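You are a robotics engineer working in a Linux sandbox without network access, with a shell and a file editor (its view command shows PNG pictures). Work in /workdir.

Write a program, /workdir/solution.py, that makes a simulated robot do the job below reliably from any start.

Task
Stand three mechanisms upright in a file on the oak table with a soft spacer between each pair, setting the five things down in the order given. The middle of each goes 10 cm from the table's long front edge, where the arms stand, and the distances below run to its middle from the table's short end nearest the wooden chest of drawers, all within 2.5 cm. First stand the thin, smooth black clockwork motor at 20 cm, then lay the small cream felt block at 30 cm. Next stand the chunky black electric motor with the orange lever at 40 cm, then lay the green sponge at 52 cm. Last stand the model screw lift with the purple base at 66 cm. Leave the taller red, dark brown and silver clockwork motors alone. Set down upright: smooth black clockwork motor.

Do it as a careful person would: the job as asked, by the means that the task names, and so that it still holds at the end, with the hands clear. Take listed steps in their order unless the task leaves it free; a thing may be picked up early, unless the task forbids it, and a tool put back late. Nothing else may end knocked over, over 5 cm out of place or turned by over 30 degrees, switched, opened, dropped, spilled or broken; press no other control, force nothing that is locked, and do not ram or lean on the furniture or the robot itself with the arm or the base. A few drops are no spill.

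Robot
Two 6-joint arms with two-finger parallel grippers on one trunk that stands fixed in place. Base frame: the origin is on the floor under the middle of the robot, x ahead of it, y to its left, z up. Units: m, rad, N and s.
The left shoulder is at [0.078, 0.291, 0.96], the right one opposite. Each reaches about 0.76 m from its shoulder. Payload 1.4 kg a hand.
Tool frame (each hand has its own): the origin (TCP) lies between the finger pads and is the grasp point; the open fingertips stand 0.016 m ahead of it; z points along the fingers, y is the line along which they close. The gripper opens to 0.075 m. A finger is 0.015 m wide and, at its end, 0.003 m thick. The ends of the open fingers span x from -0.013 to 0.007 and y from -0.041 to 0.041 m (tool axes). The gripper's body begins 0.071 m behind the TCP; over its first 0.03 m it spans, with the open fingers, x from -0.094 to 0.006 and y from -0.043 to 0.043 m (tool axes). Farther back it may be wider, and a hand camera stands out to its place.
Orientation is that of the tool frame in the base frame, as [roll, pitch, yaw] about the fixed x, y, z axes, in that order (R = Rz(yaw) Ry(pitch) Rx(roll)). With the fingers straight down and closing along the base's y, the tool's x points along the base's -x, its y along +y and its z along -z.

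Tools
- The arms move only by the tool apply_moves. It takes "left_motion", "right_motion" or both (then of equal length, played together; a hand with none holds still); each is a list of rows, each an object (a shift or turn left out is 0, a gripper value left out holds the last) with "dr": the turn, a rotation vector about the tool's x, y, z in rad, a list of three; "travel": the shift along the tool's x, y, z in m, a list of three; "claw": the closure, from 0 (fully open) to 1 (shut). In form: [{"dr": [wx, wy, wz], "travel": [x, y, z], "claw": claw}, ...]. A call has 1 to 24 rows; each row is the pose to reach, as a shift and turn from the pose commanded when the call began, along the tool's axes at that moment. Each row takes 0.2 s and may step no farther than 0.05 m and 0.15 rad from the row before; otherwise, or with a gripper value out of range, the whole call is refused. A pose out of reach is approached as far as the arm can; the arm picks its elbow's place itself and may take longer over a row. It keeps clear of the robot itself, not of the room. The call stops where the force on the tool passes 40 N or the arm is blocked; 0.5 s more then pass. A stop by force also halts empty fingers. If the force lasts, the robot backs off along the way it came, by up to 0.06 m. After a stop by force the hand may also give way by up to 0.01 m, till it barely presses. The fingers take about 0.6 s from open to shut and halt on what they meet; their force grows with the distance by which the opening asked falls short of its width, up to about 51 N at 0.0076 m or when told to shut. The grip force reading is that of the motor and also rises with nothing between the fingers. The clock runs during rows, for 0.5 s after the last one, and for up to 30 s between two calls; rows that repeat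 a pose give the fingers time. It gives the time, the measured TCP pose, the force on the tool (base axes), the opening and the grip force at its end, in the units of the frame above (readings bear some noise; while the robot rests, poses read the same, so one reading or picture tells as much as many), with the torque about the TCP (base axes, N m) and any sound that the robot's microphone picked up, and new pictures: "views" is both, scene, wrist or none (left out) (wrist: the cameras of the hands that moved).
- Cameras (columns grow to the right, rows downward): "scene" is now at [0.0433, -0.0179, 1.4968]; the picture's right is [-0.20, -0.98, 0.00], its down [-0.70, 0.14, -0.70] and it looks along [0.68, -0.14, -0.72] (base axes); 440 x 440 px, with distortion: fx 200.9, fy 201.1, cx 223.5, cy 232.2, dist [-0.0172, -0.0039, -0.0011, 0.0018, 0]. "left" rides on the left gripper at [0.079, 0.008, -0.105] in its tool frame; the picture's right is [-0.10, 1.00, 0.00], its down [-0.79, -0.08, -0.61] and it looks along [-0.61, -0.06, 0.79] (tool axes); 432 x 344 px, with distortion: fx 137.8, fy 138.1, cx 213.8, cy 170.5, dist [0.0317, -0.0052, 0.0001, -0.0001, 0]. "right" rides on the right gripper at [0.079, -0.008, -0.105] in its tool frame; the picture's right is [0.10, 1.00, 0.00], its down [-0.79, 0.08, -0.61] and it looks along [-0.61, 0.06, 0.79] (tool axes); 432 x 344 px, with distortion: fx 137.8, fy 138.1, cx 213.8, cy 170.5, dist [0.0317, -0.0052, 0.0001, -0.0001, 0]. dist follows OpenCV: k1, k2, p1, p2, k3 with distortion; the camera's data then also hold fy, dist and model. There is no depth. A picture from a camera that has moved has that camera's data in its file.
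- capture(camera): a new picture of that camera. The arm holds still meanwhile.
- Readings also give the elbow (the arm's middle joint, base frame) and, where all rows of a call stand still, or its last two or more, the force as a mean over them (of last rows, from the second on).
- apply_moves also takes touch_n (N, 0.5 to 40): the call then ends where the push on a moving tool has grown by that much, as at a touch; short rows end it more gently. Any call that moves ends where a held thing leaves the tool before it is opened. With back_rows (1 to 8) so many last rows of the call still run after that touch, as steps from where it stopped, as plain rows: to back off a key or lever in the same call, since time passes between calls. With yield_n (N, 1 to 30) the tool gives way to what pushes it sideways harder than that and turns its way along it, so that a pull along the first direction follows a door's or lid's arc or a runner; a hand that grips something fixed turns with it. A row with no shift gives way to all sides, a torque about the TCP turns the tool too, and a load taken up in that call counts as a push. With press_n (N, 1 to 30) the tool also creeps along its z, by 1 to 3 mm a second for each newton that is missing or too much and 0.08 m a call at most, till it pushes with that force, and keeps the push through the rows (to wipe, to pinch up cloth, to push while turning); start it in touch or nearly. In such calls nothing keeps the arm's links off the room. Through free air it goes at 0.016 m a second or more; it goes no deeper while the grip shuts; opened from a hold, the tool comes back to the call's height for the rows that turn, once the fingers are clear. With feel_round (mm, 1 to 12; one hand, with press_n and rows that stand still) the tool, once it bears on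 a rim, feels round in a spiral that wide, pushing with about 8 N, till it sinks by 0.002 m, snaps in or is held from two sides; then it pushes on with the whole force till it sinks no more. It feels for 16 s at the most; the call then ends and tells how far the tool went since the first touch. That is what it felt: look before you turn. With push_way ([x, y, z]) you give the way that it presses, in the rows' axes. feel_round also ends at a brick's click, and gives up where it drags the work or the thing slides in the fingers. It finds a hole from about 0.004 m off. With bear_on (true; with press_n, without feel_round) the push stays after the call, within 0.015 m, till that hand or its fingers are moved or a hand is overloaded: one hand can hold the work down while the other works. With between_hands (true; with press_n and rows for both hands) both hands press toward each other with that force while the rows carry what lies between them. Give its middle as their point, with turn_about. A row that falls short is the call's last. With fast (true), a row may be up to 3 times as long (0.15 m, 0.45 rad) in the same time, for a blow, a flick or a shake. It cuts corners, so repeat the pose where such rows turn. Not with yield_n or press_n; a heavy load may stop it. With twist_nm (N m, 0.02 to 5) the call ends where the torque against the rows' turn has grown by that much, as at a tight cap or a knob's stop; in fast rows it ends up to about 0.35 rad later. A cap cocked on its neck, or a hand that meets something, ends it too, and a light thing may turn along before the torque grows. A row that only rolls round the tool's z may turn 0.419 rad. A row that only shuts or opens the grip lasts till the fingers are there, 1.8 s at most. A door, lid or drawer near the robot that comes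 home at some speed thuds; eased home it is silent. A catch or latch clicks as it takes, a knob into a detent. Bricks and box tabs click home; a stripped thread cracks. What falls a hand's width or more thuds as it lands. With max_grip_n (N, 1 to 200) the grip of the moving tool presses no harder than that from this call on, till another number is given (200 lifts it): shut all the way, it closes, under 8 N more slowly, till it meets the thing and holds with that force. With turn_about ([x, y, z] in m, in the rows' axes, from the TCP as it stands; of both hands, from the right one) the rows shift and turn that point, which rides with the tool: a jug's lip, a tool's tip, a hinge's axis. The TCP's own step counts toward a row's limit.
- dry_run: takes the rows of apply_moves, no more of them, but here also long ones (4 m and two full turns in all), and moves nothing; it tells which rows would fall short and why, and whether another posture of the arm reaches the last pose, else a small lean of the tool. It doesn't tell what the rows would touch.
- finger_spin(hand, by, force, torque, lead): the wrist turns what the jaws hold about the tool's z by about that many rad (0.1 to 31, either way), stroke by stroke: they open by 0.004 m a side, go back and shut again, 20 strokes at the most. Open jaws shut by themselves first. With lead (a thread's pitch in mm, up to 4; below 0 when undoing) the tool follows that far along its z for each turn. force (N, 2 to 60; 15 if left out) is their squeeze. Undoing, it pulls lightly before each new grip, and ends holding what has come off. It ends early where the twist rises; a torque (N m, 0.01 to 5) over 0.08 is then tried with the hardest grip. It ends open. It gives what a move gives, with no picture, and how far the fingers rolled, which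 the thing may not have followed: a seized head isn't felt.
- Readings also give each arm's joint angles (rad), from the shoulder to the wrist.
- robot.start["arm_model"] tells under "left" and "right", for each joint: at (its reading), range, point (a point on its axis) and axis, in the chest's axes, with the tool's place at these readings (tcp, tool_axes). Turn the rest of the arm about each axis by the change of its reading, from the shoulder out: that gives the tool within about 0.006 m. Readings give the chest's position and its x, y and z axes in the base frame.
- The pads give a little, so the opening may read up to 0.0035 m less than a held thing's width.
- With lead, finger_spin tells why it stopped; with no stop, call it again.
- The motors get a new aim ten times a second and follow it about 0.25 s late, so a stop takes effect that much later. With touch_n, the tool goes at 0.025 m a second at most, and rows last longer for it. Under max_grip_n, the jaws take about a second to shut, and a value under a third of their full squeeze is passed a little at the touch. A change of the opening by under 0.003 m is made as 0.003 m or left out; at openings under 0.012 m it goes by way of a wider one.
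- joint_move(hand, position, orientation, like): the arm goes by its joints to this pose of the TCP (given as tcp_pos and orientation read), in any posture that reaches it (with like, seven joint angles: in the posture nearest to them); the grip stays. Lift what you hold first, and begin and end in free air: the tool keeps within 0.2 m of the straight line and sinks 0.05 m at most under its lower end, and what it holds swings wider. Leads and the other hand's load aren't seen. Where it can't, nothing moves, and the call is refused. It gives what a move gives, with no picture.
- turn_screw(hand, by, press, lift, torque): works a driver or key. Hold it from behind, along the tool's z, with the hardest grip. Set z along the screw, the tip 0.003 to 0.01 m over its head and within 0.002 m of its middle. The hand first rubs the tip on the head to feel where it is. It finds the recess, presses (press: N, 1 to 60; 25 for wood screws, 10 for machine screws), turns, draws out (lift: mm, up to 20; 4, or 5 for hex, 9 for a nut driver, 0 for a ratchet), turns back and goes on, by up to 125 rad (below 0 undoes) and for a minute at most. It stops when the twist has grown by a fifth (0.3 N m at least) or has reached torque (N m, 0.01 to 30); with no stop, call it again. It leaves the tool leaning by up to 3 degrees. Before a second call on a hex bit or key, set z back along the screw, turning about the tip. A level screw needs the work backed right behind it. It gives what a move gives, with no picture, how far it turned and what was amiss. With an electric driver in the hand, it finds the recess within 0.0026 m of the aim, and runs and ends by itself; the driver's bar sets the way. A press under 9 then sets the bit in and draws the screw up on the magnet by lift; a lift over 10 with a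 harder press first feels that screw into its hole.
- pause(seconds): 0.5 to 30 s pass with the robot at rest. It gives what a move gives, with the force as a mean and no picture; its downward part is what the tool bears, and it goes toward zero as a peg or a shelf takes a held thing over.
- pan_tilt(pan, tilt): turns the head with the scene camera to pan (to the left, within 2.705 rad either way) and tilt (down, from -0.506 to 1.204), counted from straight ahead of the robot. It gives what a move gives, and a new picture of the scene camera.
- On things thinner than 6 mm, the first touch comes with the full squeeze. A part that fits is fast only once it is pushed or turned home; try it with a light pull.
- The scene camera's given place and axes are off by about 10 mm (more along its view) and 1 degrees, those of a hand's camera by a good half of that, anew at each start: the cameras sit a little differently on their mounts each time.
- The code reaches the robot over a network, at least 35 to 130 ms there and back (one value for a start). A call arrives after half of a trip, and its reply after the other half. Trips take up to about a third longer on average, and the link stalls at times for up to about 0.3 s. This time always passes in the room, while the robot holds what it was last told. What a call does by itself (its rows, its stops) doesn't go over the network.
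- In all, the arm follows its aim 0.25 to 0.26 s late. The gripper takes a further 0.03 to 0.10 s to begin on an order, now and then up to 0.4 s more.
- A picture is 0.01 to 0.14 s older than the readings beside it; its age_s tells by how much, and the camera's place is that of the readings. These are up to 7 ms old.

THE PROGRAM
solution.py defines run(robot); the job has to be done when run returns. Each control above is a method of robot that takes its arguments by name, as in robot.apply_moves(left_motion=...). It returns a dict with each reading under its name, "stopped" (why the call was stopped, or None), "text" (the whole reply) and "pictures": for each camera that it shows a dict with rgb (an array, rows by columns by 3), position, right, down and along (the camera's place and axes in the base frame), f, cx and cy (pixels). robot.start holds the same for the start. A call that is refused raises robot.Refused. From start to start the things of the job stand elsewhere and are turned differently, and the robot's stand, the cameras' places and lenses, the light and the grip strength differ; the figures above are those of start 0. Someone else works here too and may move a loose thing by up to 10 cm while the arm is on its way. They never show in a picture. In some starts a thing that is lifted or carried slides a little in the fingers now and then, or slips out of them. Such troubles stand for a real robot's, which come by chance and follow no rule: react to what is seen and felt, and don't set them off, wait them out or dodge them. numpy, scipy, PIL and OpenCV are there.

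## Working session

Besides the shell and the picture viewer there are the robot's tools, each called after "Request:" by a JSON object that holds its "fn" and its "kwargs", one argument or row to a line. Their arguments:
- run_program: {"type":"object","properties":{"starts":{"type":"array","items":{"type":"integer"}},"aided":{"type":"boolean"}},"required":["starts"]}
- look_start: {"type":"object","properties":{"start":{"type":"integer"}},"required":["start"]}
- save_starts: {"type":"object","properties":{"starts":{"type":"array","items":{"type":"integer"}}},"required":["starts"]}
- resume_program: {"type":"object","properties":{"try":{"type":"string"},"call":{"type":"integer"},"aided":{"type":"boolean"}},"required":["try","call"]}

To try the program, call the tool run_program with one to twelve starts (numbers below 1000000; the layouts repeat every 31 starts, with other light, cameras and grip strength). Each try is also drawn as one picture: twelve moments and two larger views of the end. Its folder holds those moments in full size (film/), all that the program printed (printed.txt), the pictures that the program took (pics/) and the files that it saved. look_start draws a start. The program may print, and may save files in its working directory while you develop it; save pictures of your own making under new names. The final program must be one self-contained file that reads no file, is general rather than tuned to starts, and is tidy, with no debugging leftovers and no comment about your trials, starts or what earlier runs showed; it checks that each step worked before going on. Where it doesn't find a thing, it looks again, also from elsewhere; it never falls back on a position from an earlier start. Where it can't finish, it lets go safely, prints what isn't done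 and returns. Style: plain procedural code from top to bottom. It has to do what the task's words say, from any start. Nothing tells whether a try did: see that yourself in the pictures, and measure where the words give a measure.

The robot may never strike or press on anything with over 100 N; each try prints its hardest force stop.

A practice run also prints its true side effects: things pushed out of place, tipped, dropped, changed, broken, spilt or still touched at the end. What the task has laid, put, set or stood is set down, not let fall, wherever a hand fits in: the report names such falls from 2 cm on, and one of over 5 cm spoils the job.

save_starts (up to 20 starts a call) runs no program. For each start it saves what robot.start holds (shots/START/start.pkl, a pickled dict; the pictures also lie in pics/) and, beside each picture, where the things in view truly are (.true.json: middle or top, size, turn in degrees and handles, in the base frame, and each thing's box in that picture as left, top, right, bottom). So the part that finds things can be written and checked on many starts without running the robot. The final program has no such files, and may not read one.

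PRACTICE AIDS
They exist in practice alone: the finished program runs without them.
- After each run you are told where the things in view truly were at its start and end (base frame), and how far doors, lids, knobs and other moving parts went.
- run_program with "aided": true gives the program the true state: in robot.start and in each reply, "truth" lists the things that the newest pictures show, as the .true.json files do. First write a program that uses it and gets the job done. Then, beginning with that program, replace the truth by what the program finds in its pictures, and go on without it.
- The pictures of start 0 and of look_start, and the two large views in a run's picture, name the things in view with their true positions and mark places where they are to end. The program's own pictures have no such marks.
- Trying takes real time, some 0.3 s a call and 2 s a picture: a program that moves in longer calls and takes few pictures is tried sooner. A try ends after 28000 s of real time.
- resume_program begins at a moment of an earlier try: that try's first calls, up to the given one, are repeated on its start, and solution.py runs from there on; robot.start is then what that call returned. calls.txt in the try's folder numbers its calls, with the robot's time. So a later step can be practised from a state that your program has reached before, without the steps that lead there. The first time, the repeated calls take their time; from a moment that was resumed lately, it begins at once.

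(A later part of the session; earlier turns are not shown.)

View /workdir/v/m0.png

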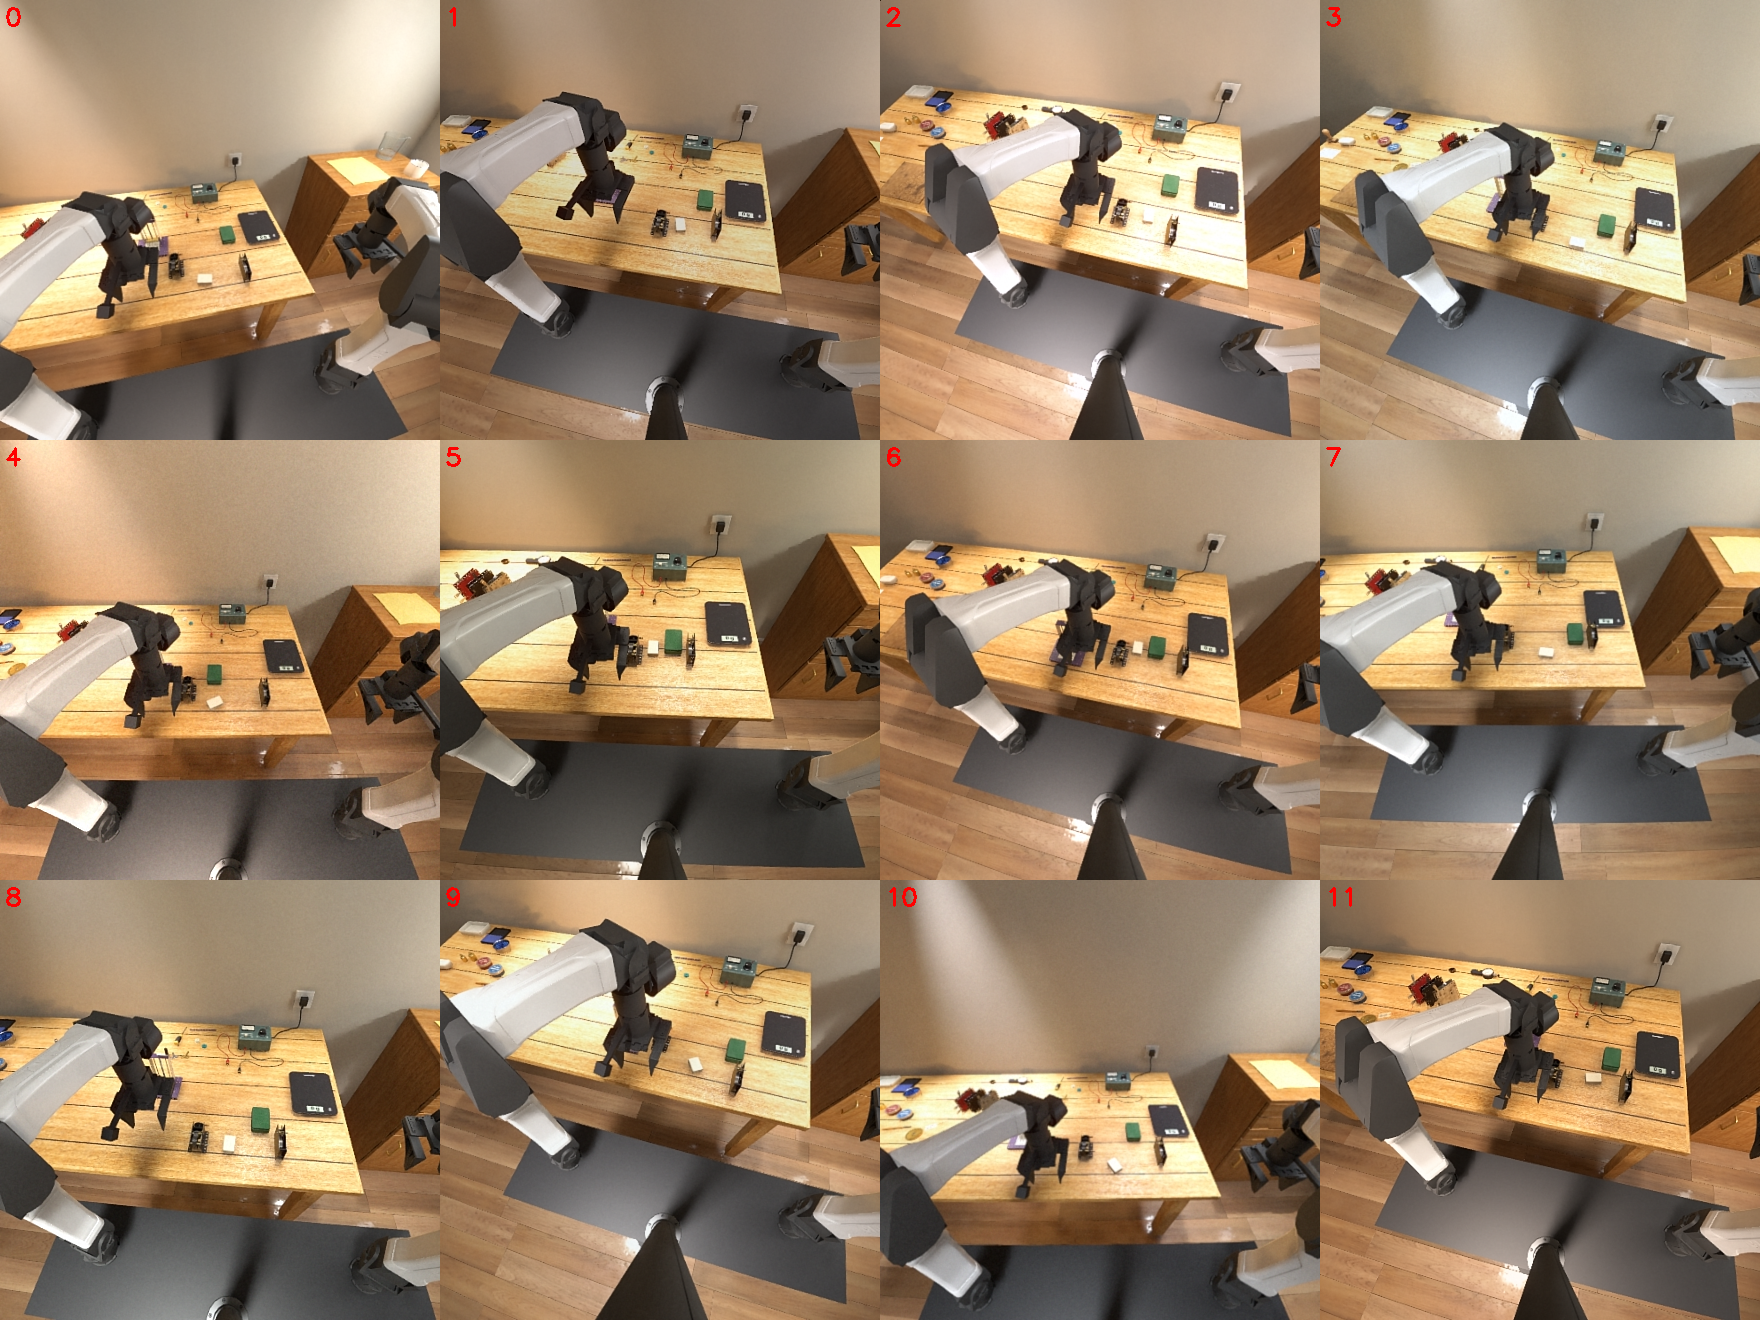

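```bash
cd /workdir; cat > tab.py <<'E'
import json,pickle,glob
names=['smooth black clockwork motor','hard felt polishing block','electric motor','sponge','model screw lift']
alln=set()
for s in range(31):
    T={}
    for c in ['scene','left','right']:
        for t in json.load(open(f'shots/{s}/pics/000_{c}.true.json'))['things']:
            T.setdefault(t['name'],t); alln.add(t['name'])
    tf=T['table front']['top']; ex,ey=tf[0]-.13,tf[1]-1.0
    o=f'{s:2d} corner {ex:.2f} {ey:.2f} yaw {T["table front"]["yaw"]:.0f}|'
    for n in names:
        t=T.get(n)
        o+= f' {t["centre"][0]-ex:.3f} {t["centre"][1]-ey:.3f} {t.get("yaw",0):4.0f} |' if t else ' none |'
    print(o)
print(alln)
E
python3 tab.py
python3 - <<'E'
import cv2,numpy as np
a=cv2.imread('/workdir/shots/8/pics/000_scene.png')[100:320,120:400]
b=cv2.imread('/workdir/shots/0/pics/000_left.png')[100:320,40:320]
cv2.imwrite('/workdir/v/a.png',cv2.resize(np.vstack([a,b]),None,fx=3.5,fy=3.5,interpolation=cv2.INTER_CUBIC))
E
```

```text
 0 corner 0.33 -0.45 yaw -90| 0.143 0.254    0 | 0.136 0.422   80 | 0.217 0.536    0 | 0.356 0.282    0 | 0.351 0.637  -90 |
 1 corner 0.28 -0.35 yaw -90| 0.224 0.239    0 | 0.211 0.377   12 | 0.199 0.457    0 | 0.355 0.286    0 | 0.331 0.740  -90 |
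 2 corner 0.28 -0.40 yaw -90| 0.136 0.281    0 | 0.197 0.370    3 | 0.180 0.478    0 | 0.362 0.305    0 | 0.256 0.656  -90 |
 3 corner 0.33 -0.40 yaw -90| 0.188 0.216    0 | 0.122 0.409  -89 | 0.186 0.584    0 | 0.233 0.308    0 | 0.230 0.757  -90 |
 4 corner 0.33 -0.40 yaw -90| 0.163 0.239    0 | 0.129 0.440  -64 | 0.189 0.554    0 | 0.271 0.443    0 | 0.287 0.714  -90 |
 5 corner 0.28 -0.35 yaw -90| 0.230 0.267    0 | 0.250 0.400    0 | 0.230 0.472    0 | 0.280 0.327    0 | 0.347 0.625  -90 |
 6 corner 0.28 -0.40 yaw -90| 0.211 0.221    0 | 0.250 0.400    0 | 0.203 0.467    0 | 0.267 0.322    0 | 0.174 0.677  -90 |
 7 corner 0.33 -0.40 yaw -90| 0.216 0.191    1 | 0.144 0.379   81 | 0.215 0.549    0 | 0.236 0.256    0 | 0.345 0.762  -90 |
 8 corner 0.28 -0.40 yaw -90| 0.138 0.259    0 | 0.131 0.428  178 | 0.140 0.537    0 | 0.238 0.321    0 | 0.375 0.717  -90 |
 9 corner 0.38 -0.40 yaw -90| 0.104 0.277    0 | 0.141 0.432   31 | 0.223 0.590    0 | 0.245 0.295    0 | 0.196 0.730  -90 |
10 corner 0.33 -0.45 yaw -90| 0.181 0.202    0 | 0.131 0.396 -148 | 0.217 0.522    0 | 0.308 0.300    0 | 0.279 0.810  -90 |
11 corner 0.33 -0.40 yaw -90| 0.190 0.236    0 | 0.216 0.350  -79 | 0.197 0.500    0 | 0.319 0.292    0 | 0.361 0.660  -90 |
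12 corner 0.33 -0.40 yaw -90| 0.169 0.276    0 | 0.247 0.424  -16 | 0.220 0.502    0 | 0.284 0.298    0 | 0.217 0.649  -90 |
13 corner 0.28 -0.40 yaw -90| 0.207 0.193    0 | 0.136 0.412   25 | 0.201 0.515    0 | 0.379 0.246    0 | 0.353 0.695  -90 |
14 corner 0.33 -0.35 yaw -90| 0.175 0.252    0 | 0.243 0.443 -174 | 0.209 0.535    0 | 0.345 0.358    0 | 0.387 0.673  -90 |
15 corner 0.33 -0.40 yaw -90| 0.172 0.237    0 | 0.232 0.316 -174 | 0.144 0.526    0 | 0.355 0.288    0 | 0.289 0.660  -90 |
16 corner 0.33 -0.40 yaw -90| 0.178 0.210    0 | 0.214 0.315   89 | 0.214 0.530    0 | 0.304 0.330    0 | 0.351 0.695  -90 |
17 corner 0.33 -0.45 yaw -90| 0.135 0.265    0 | 0.178 0.386  172 | 0.175 0.536    0 | 0.310 0.310    0 | 0.295 0.662  -90 |
18 corner 0.33 -0.40 yaw -90| 0.174 0.238    0 | 0.161 0.344  107 | 0.239 0.528    0 | 0.289 0.291    0 | 0.342 0.654  -90 |
19 corner 0.33 -0.35 yaw -90| 0.192 0.191    0 | 0.126 0.432  -44 | 0.171 0.522    0 | 0.256 0.349    0 | 0.256 0.725  -90 |
20 corner 0.33 -0.45 yaw -90| 0.208 0.228    0 | 0.250 0.323  -59 | 0.205 0.428    0 | 0.352 0.370    0 | 0.280 0.742  -90 |
21 corner 0.33 -0.40 yaw -90| 0.168 0.210    0 | 0.120 0.384 -114 | 0.204 0.547    0 | 0.274 0.318    0 | 0.392 0.657  -90 |
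22 corner 0.38 -0.40 yaw -90| 0.192 0.214    0 | 0.243 0.334   46 | 0.201 0.464    0 | 0.307 0.252    0 | 0.202 0.710  -90 |
23 corner 0.28 -0.35 yaw -90| 0.192 0.244    0 | 0.177 0.310   61 | 0.177 0.498    0 | 0.274 0.329    0 | 0.303 0.650  -90 |
24 corner 0.33 -0.45 yaw -90| 0.155 0.278    0 | 0.146 0.351   49 | 0.190 0.525    0 | 0.257 0.388    0 | 0.245 0.644  -90 |
25 corner 0.28 -0.40 yaw -90| 0.196 0.228    0 | 0.206 0.344   35 | 0.198 0.545    0 | 0.305 0.309    0 | 0.254 0.800  -90 |
26 corner 0.33 -0.40 yaw -90| 0.160 0.247    0 | 0.138 0.402  178 | 0.213 0.534    0 | 0.290 0.319    0 | 0.357 0.716  -90 |
27 corner 0.28 -0.40 yaw -90| 0.203 0.238    0 | 0.231 0.382 -100 | 0.219 0.496    0 | 0.327 0.336    0 | 0.247 0.629  -90 |
28 corner 0.38 -0.40 yaw -90| 0.211 0.223    0 | 0.137 0.443   32 | 0.206 0.535    0 | 0.343 0.251    0 | 0.288 0.806  -90 |
29 corner 0.28 -0.45 yaw -90| 0.208 0.230    0 | 0.177 0.445  178 | 0.225 0.618    0 | 0.313 0.326    0 | 0.268 0.792  -90 |
30 corner 0.33 -0.35 yaw -90| 0.170 0.200    0 | 0.248 0.378   15 | 0.209 0.476    0 | 0.207 0.295    0 | 0.236 0.634  -90 |
{'knurled brush cap', 'kitchen scale tare button', 'lift screw crank', 'smooth black clockwork motor drive shaft', 'electric motor', 'table front', 'model screw lift', 'smooth black clockwork motor', 'lift platform', 'hard felt polishing block', 'electric motor shaft', 'sponge'}
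```

View /workdir/v/a.png

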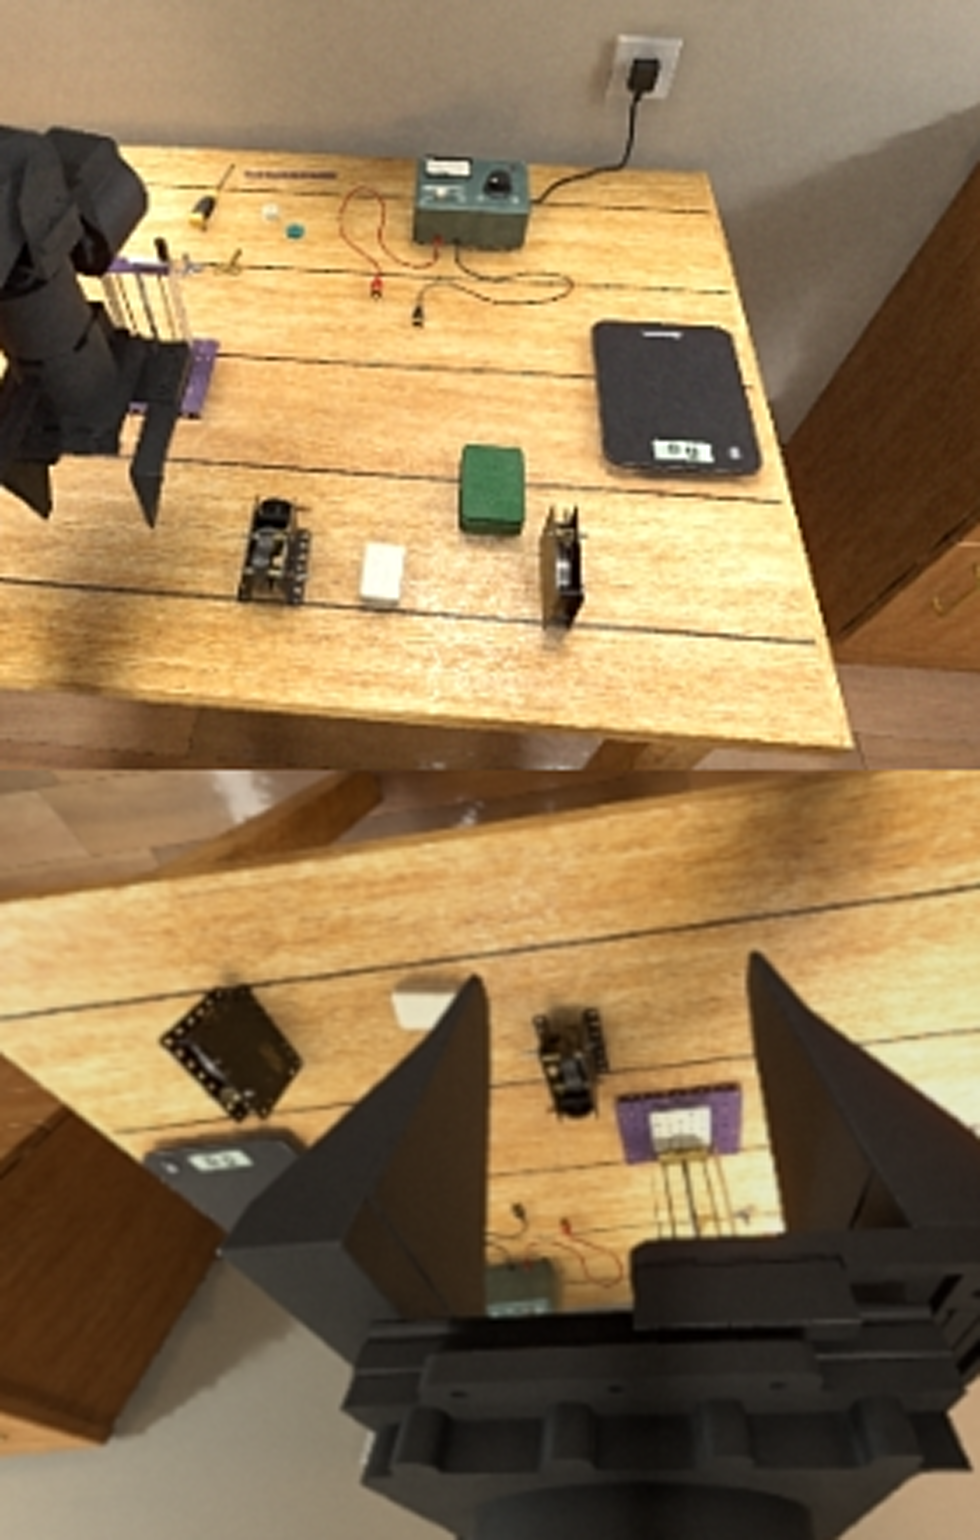

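```bash
cd /workdir; cat > kin.py <<'E'
import numpy as np, pickle
from scipy.spatial.transform import Rotation as Rot
def fk(m,q,chest=np.array([0,0,0.96])):
    R=np.eye(3); t=np.zeros(3); pts=[]; axs=[]
    for i in range(7):
        a=np.array(m['axis'][i]); p=np.array(m['point'][i])
        pts.append(R@p+t+chest); axs.append(R@a)
        if np.linalg.norm(a)<.5: continue
        Ri=Rot.from_rotvec(a/np.linalg.norm(a)*(q[i]-m['at'][i])).as_matrix()
        t=t+R@(p-Ri@p); R=R@Ri
    return R@np.array(m['tcp'])+t+chest, R@np.array(m['tool_axes']).T, np.array(pts), np.array(axs)
def ik(m,p,R,q0=None):
    q=np.array(m['at'] if q0 is None else q0,float); lo,hi=np.array(m['range']).T
    for it in range(80):
        pp,RR,pts,axs=fk(m,q)
        e=np.r_[p-pp,0.3*Rot.from_matrix(R@RR.T).as_rotvec()]
        if np.linalg.norm(e)<1e-4: break
        J=np.vstack([np.cross(axs,pp-pts).T,0.3*axs.T])
        dq=J.T@np.linalg.solve(J@J.T+1e-4*np.eye(6),e)
        q=np.clip(q+dq*min(1,0.3/np.abs(dq).max()),lo,hi)
    return q,np.linalg.norm(e)
def toolR(yaw,tilt):
    return Rot.from_euler('z',yaw).as_matrix()@Rot.from_euler('y',-tilt).as_matrix()@np.diag([-1.,1,-1])
if __name__=='__main__':
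    d=pickle.load(open('shots/0/start.pkl','rb')); M=d['arm_model']
    for s in (1,5,9):
        e=pickle.load(open(f'shots/{s}/start.pkl','rb'))
        for h in ('left','right'):
            p,R,_,_=fk(M[h],e[h+'_joint angles']); print(np.round(p-e[h+'_tcp_pos'],4),np.round(Rot.from_matrix(R).as_euler('xyz'),3),e[h+'_orientation'])
    for h in ('left','right'):
        print(h); p,R,pts,axs=fk(M[h],np.zeros(7)); print(np.round(p,4),np.round(R,3),np.round(pts,4),np.round(axs,3),sep='\n')
    for z in (0.775,0.82,0.88,0.95):
      print('z',z,'min tilt, right arm, yaw 0')
      for y in (-0.3,-0.2,-0.1,0,0.1,0.2):
        row=[]
        for x in (0.38,0.45,0.5,0.55,0.6,0.65,0.7,0.75):
            for t in range(0,91,5):
                q,e=ik(M['right'],np.array([x,y,z]),toolR(0,np.radians(t)))
                if e<1e-3 and q[3]>0.3: break
            else: t=-1
            row.append(t)
        print(y,row)
E
python3 kin.py
```

```text
[-0.     -0.0001  0.0005] [ 3.139  0.004 -3.141] [3.138, 0.003, -3.14]
[ 0.0001 -0.     -0.0002] [-3.131e+00 -1.000e-03  3.138e+00] [-3.131, -0.002, 3.138]
[-0.0001  0.0001  0.0002] [3.137e+00 3.000e-03 3.137e+00] [3.138, 0.004, 3.138]
[ 0.0003  0.0002 -0.    ] [-3.135e+00  1.000e-03  3.140e+00] [-3.136, 0.0, 3.14]
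[ 0.0002 -0.0002 -0.0003] [3.137e+00 2.000e-03 3.137e+00] [3.138, 0.002, 3.138]
[-0.0001  0.0004 -0.    ] [-3.131e+00 -1.000e-03  3.140e+00] [-3.129, 0.0, 3.14]
left
[0.0639 0.1338 1.5429]
[[ 1. -0. -0.]
 [-0.  0. -1.]
 [ 0.  1.  0.]]
[[ 0.06    0.3     0.9191]
 [ 0.08    0.3     0.96  ]
 [ 0.08    0.3     0.96  ]
 [ 0.08    0.3     1.224 ]
 [ 0.0199  0.3     1.4689]
 [-0.0196  0.3     1.543 ]
 [ 0.0199  0.2648  1.5429]]
[[ 0.  0. -1.]
 [ 0.  1.  0.]
 [ 0.  0.  0.]
 [ 0.  1. -0.]
 [ 0.  1.  0.]
 [-1.  0.  0.]
 [ 0.  1. -0.]]
right
[ 0.0641 -0.1337  1.543 ]
[[ 1. -0. -0.]
 [-0. -0.  1.]
 [-0. -1. -0.]]
[[ 0.06   -0.3     0.9191]
 [ 0.08   -0.3     0.96  ]
 [ 0.08   -0.3     0.96  ]
 [ 0.08   -0.2999  1.224 ]
 [ 0.02   -0.3     1.469 ]
 [-0.0194 -0.3     1.543 ]
 [ 0.02   -0.2647  1.543 ]]
[[ 0.  0.  1.]
 [-0.  1.  0.]
 [ 0.  0.  0.]
 [-0.  1.  0.]
 [-0.  1.  0.]
 [ 1.  0. -0.]
 [-0.  1. -0.]]
z 0.775 min tilt, right arm, yaw 0
-0.3 [0, 0, 0, 5, 15, 25, 40, 50]
-0.2 [0, 0, 0, 5, 15, 30, 40, 55]
-0.1 [0, 0, 0, 10, 25, 35, 50, 65]
0 [0, 0, 15, 25, 35, 50, 65, -1]
0.1 [5, 20, 35, 45, 55, 75, -1, -1]
0.2 [40, 55, 65, -1, -1, -1, -1, -1]
z 0.82 min tilt, right arm, yaw 0
-0.3 [0, 0, 0, 5, 15, 30, 40, 55]
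-0.2 [0, 0, 0, 5, 20, 30, 40, 55]
-0.1 [0, 0, 0, 15, 25, 35, 50, 65]
0 [0, 5, 15, 25, 35, 50, 65, -1]
0.1 [10, 25, 35, 45, 55, 70, -1, -1]
0.2 [45, 55, 65, 80, -1, -1, -1, -1]
z 0.88 min tilt, right arm, yaw 0
-0.3 [0, 0, 0, 10, 20, 30, 45, 55]
-0.2 [0, 0, 0, 10, 20, 35, 45, 55]
-0.1 [0, 0, 5, 20, 30, 40, 50, 65]
0 [0, 10, 20, 30, 40, 50, 65, 85]
0.1 [15, 30, 40, 50, 60, 75, -1, -1]
0.2 [50, 60, 70, 80, -1, -1, -1, -1]
z 0.95 min tilt, right arm, yaw 0
-0.3 [0, 0, 5, 15, 25, 35, 50, 60]
-0.2 [0, 0, 10, 20, 30, 40, 50, 60]
-0.1 [0, 5, 15, 25, 35, 45, 55, 70]
0 [5, 15, 25, 35, 45, 60, 70, 90]
0.1 [25, 40, 45, 55, 65, 75, -1, -1]
0.2 [60, 65, 75, 85, -1, -1, -1, -1]
```

```bash
cd /workdir; cat > solution.py <<'E'
import numpy as np, pickle
from scipy.spatial.transform import Rotation as Rot
def toolR(yaw,tilt):
    return Rot.from_euler('z',yaw).as_matrix()@Rot.from_euler('y',-tilt).as_matrix()@np.diag([-1.,1,-1])
LOG=[]
def jm(robot,h,p,yaw,tilt):
    try:
        r=robot.joint_move(hand=h,position=list(map(float,p)),orientation=list(map(float,Rot.from_matrix(toolR(np.radians(yaw),np.radians(tilt))).as_euler('xyz'))))
    except robot.Refused as e:
        print('refused',h,p,yaw,tilt,e); return None
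    print(h,np.round(p,3),yaw,tilt,'->',r[h+'_tcp_pos'],r[h+'_orientation'],r[h+'_contact_force'],r['time_s'],r['stopped'])
    return r
def run(robot):
    T={t['name']:t for t in robot.start['truth']} if isinstance(robot.start['truth'],list) else robot.start['truth']
    print(robot.start['truth'])
    r=jm(robot,'left',[0.2,0.62,1.0],30,0); print(r['text'])
    r=jm(robot,'right',[0.15,-0.6,1.0],-30,0)
    for pan,tilt in ((0,0.95),(0.7,0.8),(-0.3,1.0),(0,1.2)):
        r=robot.pan_tilt(pan=pan,tilt=tilt); LOG.append(r)
    print(r['text'])
    T={t['name']:t for r in LOG for t in r['truth']}
    for n,h,top in (('model screw lift','left',0.96),('electric motor','left',0.86),('smooth black clockwork motor','right',0.87)):
        c=np.array(T[n]['centre'])
        jm(robot,h,[c[0]-0.05,c[1],1.0],0,10)
        for yaw,tilt,back in ((0,0,-0.03),(0,30,0.0),(80,0,0.0),(80,30,0.0),(-80,0,0.0),(-80,30,0.0),(40,30,0),(-40,30,0)):
            d=np.array([np.cos(np.radians(yaw)),np.sin(np.radians(yaw)),0])
            p=c-d*back; p[2]=top
            if jm(robot,h,p,yaw,tilt): LOG.append(robot.capture(camera=h))
        jm(robot,h,[c[0]-0.05,c[1],1.0],0,10)
    pickle.dump(LOG,open('log.pkl','wb'))
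E
```

```text
(no output)
```

Request:
{"fn": "run_program", "kwargs": {
  "starts": [6],
  "aided": true
}}

```text
start 6: the program ran to its end; ended at 41 s after 56 calls; force stops 0; side effects: none; picture: runs/004_start6/film.png
truly, at the start (base frame, m): smooth black clockwork motor middle [0.491, -0.179, 0.798], turned 0.0 degrees; table front top [0.41, 0.6, 0.76], turned -90.0 degrees; hard felt polishing block middle [0.53, 0.0, 0.771], turned 0.0 degrees; electric motor middle [0.483, 0.067, 0.792], turned 0.0 degrees; sponge middle [0.547, -0.078, 0.776]; model screw lift middle [0.454, 0.277, 0.831], turned -90.0 degrees; electric motor shaft middle [0.455, 0.054, 0.792], turned to 0.0 degrees (shut 0.0, open 360.0); lift platform middle [0.467, 0.277, 0.781], slid to -0.0 (shut 0.0, open 0.049); smooth black clockwork motor drive shaft middle [0.51, -0.179, 0.83], turned to 0.0 degrees (shut 0.0, open 360.0)
truly, at the end (base frame, m): smooth black clockwork motor middle [0.491, -0.179, 0.798], turned 0.0 degrees; hard felt polishing block middle [0.53, 0.0, 0.771], turned 0.0 degrees; electric motor middle [0.483, 0.067, 0.792], turned 0.0 degrees; sponge middle [0.547, -0.078, 0.776]; model screw lift middle [0.454, 0.277, 0.831], turned -90.0 degrees; knurled brush cap middle [0.455, 0.055, 0.814], turned 0.0 degrees; electric motor shaft middle [0.455, 0.054, 0.792], turned to 0.0 degrees (shut 0.0, open 360.0); electric motor reversing lever middle [0.527, 0.062, 0.799], turned to 0.0 degrees (shut 0.0, open 28.0); smooth black clockwork motor drive shaft middle [0.51, -0.179, 0.83], turned to 0.0 degrees (shut 0.0, open 360.0); lift screw crank middle [0.491, 0.263, 0.878], turned to -0.0 degrees (shut 0.0, open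 2160.0); lift platform middle [0.467, 0.277, 0.781], slid to -0.0 (shut 0.0, open 0.049); kitchen scale tare button middle [0.584, -0.34, 0.779], slid to -0.0 (shut 0.0, open 0.002); black lead plug middle [0.775, 0.01, 0.767], turned -90.0 degrees; kitchen scale middle [0.67, -0.285, 0.769], turned -90.0 degrees; red lead plug middle [0.825, 0.065, 0.767], turned -90.0 degrees; black test lead middle [0.847, -0.087, 0.763]
truly, parts that move: electric motor shaft turns from 0 (shut) to 360 (open) degrees: 0 at the start, 0 to 0 on the way, 0 at the end; lift platform slides from 0 (shut) to 49 (open) mm: -0 at the start, -0 to -0 on the way, -0 at the end; smooth black clockwork motor drive shaft turns from 0 (shut) to 360 (open) degrees: 0 at the start, 0 to 0 on the way, 0 at the end; lift screw crank turns from 0 (shut) to 2160 (open) degrees: -0 at the start, -0 to -0 on the way, -0 at the end; electric motor reversing lever turns from 0 (shut) to 28 (open) degrees: 0 at the start, 0 to 0 on the way, 0 at the end; inner terminal nut turns from 0 (shut) to 360 (open) degrees: 0 at the start, 0 to 0 on the way, 0 at the end; outer terminal nut turns from 0 (shut) to 360 (open) degrees: -0 at the start, -0 to -0 on the way, -0 at the end; kitchen scale tare button slides from 0 (shut) to 2 (open) mm: -0 at the start, -0 to -0 on the way, -0 at the end
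[0.4543, 0.2774, 0.9559] [-3.126, 0.517, 1.759] [6.2, 0.0, 1.4] 16.4 None
left [0.454 0.277 0.96 ] 40 30 -> [0.4541, 0.2782, 0.9567] [3.133, 0.511, -2.45] [1.0, 0.0, -0.5] 17.9 None
left [0.454 0.277 0.96 ] -40 30 -> [0.454, 0.2755, 0.9563] [-3.136, 0.512, 2.445] [-1.5, 0.0, -1.7] 19.2 None
left [0.404 0.277 1.   ] 0 10 -> [0.4023, 0.278, 0.9997] [-3.14, 0.18, 3.136] [-6.3, 1.9, -4.3] 20.3 None
refused left [np.float64(0.433), np.float64(0.067), 1.0] 0 10 it found no way there; nothing moved
refused left [0.513 0.067 0.86 ] 0 0 it found no way there; nothing moved
left [0.483 0.067 0.86 ] 0 30 -> [0.4816, 0.0633, 0.8636] [-3.137, 0.525, 3.135] [-4.8, 2.1, 0.3] 21.5 None
left [0.483 0.067 0.86 ] 80 0 -> [0.4815, 0.0665, 0.8639] [-3.137, 0.0, -1.754] [-3.3, 0.9, 0.7] 22.8 None
refused left [0.483 0.067 0.86 ] 80 30 it found no way there; nothing moved
left [0.483 0.067 0.86 ] -80 0 -> [0.4857, 0.0674, 0.868] [3.128, 0.012, 1.756] [0.7, 0.6, 2.0] 24.6 None
left [0.483 0.067 0.86 ] -80 30 -> [0.4795, 0.0679, 0.8493] [-3.121, 0.508, 1.761] [5.2, -2.3, -1.2] 25.9 None
left [0.483 0.067 0.86 ] 40 30 -> [0.4831, 0.0677, 0.8632] [-3.133, 0.524, -2.442] [0.4, 0.1, -0.7] 27.5 None
left [0.483 0.067 0.86 ] -40 30 -> [0.4823, 0.0653, 0.8564] [-3.141, 0.509, 2.444] [2.7, -1.5, 0.0] 28.8 None
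refused left [np.float64(0.433), np.float64(0.067), 1.0] 0 10 it found no way there; nothing moved
right [ 0.441 -0.179  1.   ] 0 10 -> [0.4404, -0.1788, 1.0031] [3.133, 0.183, 3.14] [-6.9, -2.6, -4.5] 30.7 None
refused right [ 0.521 -0.179  0.87 ] 0 0 it found no way there; nothing moved
right [ 0.491 -0.179  0.87 ] 0 30 -> [0.4928, -0.1781, 0.8675] [3.138, 0.517, 3.138] [7.4, 1.9, 0.2] 32.0 None
right [ 0.491 -0.179  0.87 ] 80 0 -> [0.4916, -0.1817, 0.8736] [-3.133, -0.002, -1.754] [-9.8, -3.6, -1.6] 33.3 None
right [ 0.491 -0.179  0.87 ] 80 30 -> [0.4913, -0.18, 0.8655] [3.135, 0.51, -1.751] [5.0, 0.8, -0.6] 34.3 None
right [ 0.491 -0.179  0.87 ] -80 0 -> [0.4902, -0.1779, 0.8733] [3.133, -0.004, 1.747] [-4.0, -0.8, -0.3] 36.1 None
right [ 0.491 -0.179  0.87 ] -80 30 -> [0.4901, -0.1789, 0.8733] [3.14, 0.511, 1.744] [-10.3, -5.0, -1.5] 37.1 None
right [ 0.491 -0.179  0.87 ] 40 30 -> [0.4901, -0.1785, 0.865] [3.138, 0.512, -2.445] [7.9, 1.1, -1.2] 38.7 None
right [ 0.491 -0.179  0.87 ] -40 30 -> [0.49, -0.1804, 0.8716] [3.138, 0.518, 2.442] [-5.5, -3.4, 0.0] 40.0 None
right [ 0.441 -0.179  1.   ] 0 10 -> [0.4403, -0.1778, 0.9955] [-3.137, 0.164, 3.138] [-0.8, 0.4, -1.8] 41.2 None
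```

```bash
cd /workdir; ls runs/004_start6 runs/004_start6/pics | head -70 | tr '\n' ' '; head -c 5000 runs/004_start6/printed.txt | tail -c 3200; python3 - <<'E'
import pickle,cv2,numpy as np
L=pickle.load(open('runs/004_start6/log.pkl','rb'))
sc=[r['pictures']['scene']['rgb'][:,:,::-1] for r in L[:4]]
cv2.imwrite('v/a.png',cv2.resize(np.vstack([np.hstack(sc[:2]),np.hstack(sc[2:])]),None,fx=1.8,fy=1.8,interpolation=cv2.INTER_CUBIC))
h=[list(r['pictures'].values())[0]['rgb'][:240,96:336,::-1][::-1,::-1] for r in L[4:]]
print(len(h))
def M(g,n,f):
    g=list(g)
    while len(g)%n: g.append(np.zeros_like(g[0]))
    return cv2.resize(np.vstack([np.hstack(g[i:i+n]) for i in range(0,len(g),n)]),None,fx=f,fy=f,interpolation=cv2.INTER_CUBIC)
cv2.imwrite('v/b.png',M(h[:8],3,2.5)); cv2.imwrite('v/c.png',M(h[8:14],3,2.5)); cv2.imwrite('v/d.png',M(h[14:],3,2.5))
E
```

```text
runs/004_start6: calls.txt film film.png log.pkl pics printed.txt solution.py  runs/004_start6/pics: 000_left.json 000_left.png 000_right.json 000_right.png 000_scene.json 000_scene.png 003_scene.json 003_scene.png 004_scene.json 004_scene.png 005_scene.json 005_scene.png 006_scene.json 006_scene.png 010_left.json 010_left.png 012_left.json 012_left.png 014_left.json 014_left.png 017_left.json 017_left.png 019_left.json 019_left.png 021_left.json 021_left.png 023_left.json 023_left.png 029_left.json 029_left.png 031_left.json 031_left.png 034_left.json 034_left.png 037_left.json 037_left.png 039_left.json 039_left.png 041_left.json 041_left.png 047_right.json 047_right.png 049_right.json 049_right.png 051_right.json 051_right.png 053_right.json 053_right.png 056_right.json 056_right.png 058_right.json 058_right.png 060_right.json 060_right.png  1.198]
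right_tcp_pos: [0.2686, -0.4549, 0.9783]
right_orientation: [-3.135, -0.007, -3.141]
right_contact_force: [0.4, 0.2, 0.5]
right_moment: [-0.04, 0.0, 0.01]
right_grip_width: 0.075
right_gripper_force: 0.1
right_joint angles: [-0.546, 0.094, 0.0, 1.735, 1.314, 1.58, -0.546]
right_elbow: [0.098, -0.3231, 1.2229]
chest position: [-0.0001, -0.0001, 0.9601]
chest axes: [[1.0, 0.0002, 0.0], [-0.0002, 1.0, 0.0], [0.0, 0.0, 1.0]]
head pan, tilt: [0.227, 1.082]
right [ 0.15 -0.6   1.  ] -30 0 -> [0.1494, -0.5999, 1.0011] [-3.131, 0.002, 2.618] [-1.2, 6.3, -3.3] 3.0 None
time_s: 8.7
left_tcp_pos: [0.1997, 0.6195, 1.0012]
left_orientation: [3.133, 0.002, -2.613]
left_contact_force: [-3.1, -5.2, -2.5]
left_moment: [0.04, 0.0, 0.0]
left_grip_width: 0.075
left_gripper_force: 0.0
left_joint angles: [-1.089, 0.452, 0.0, 1.183, 1.501, 1.576, -0.56]
left_elbow: [0.1231, 0.42, 1.1968]
right_tcp_pos: [0.1495, -0.5999, 1.0012]
right_orientation: [-3.133, 0.005, 2.616]
right_contact_force: [-0.8, 3.4, -1.9]
right_moment: [-0.04, -0.01, 0.01]
right_grip_width: 0.075
right_gripper_force: 0.1
right_joint angles: [-1.192, 0.283, 0.0, 1.417, 1.433, 1.574, -0.665]
right_elbow: [0.0949, -0.3872, 1.214]
chest position: [-0.0, -0.0001, 0.9601]
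chest axes: [[1.0, 0.0, 0.0], [0.0, 1.0, 0.0], [0.0, 0.0, 1.0]]
head pan, tilt: [0.0, 1.201]
left [0.404 0.277 1.   ] 0 10 -> [0.4063, 0.2764, 0.9976] [-3.141, 0.169, 3.14] [6.6, -0.2, 2.1] 10.2 None
refused left [0.484 0.277 0.96 ] 0 0 it found no way there; nothing moved
left [0.454 0.277 0.96 ] 0 30 -> [0.4562, 0.2769, 0.9587] [3.141, 0.519, -3.141] [6.1, 0.2, 2.3] 11.3 None
left [0.454 0.277 0.96 ] 80 0 -> [0.4522, 0.2764, 0.9621] [-3.141, 0.004, -1.754] [-7.9, -2.3, -2.8] 12.5 None
left [0.454 0.277 0.96 ] 80 30 -> [0.4545, 0.2773, 0.9548] [3.124, 0.515, -1.755] [-0.9, 0.9, -1.7] 13.5 None
left [0.454 0.277 0.96 ] -80 0 -> [0.4522, 0.2767, 0.9618] [3.138, 0.0, 1.749] [-6.3, 0.4, -1.2] 15.3 None
left [0.454 0.277 0.96 ] -80 30 -> [0.4543, 0.2774, 0.9559] [-3.126, 0.517, 1.759] [6.2, 0.0, 1.4] 16.4 None
left [0.454 0.277 0.96 ] 40 30 -> [0.4541, 0.2782, 0.9567] [3.133, 0.511, -2.45] [1.0, 0.0, -0.5] 17.9 None
left [0.454 0.277 0.96 ] -40 30 -> [0.454, 0.2755, 0.9563] [-3.136, 0.512, 2.445] [-1.5, 0.0, -1.7] 19.2 None
left [0.404 0.277 1.   ] 0 10 -> [0.4023, 0.278, 0.9997] [-3.14, 0.18, 3.136] [-6.3, 1.9, -4.3] 20.3 None
refused left [np.float64(0.433), np.float64(0.067), 1.0] 0 10 it found no way there; nothing moved
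refused left [0.513 0.067 0.86 ] 0 0 it found no way there; nothing moved
left [0.483 0.067 0.86 ] 0 30 -> [0.4816, 0.0633, 0.8636] [-3.137, 0.525, 3.135] [-4.8, 2.1, 0.3] 21.5 None
left [0.483 0.067 0.86 ] 80 0 -> [0.4815, 0.0665, 0.8639] [-3.137, 0.0, -1.754] [-3.3, 0.9, 0.7] 22.8 None
refused left [0.483 0.067 0.86 ] 80 30 it found no way there; nothing moved
left [0.483 0.067 0.86 ] -80 0 -> [0.4857, 0.0674, 0.868] [3.128, 0.012, 1.756] [0.7, 0.6, 2.0] 24.6 None
left [0.483 0.067 0.86 ] -80 30 -> [0.4795, 0.0679, 0.8493] [-3.121, 0.508, 1.761] [5.2, -2.3, -1.2] 25.9 None
left [0.483 0.067 0.86 ] 40 30 -> [0.4831, 0.0677, 0.8632] [-3.133, 0.524, -2.442] [0.4, 0.1, -0.7] 27.5 None
left [0.483 0.067 0.86 ] -420
```

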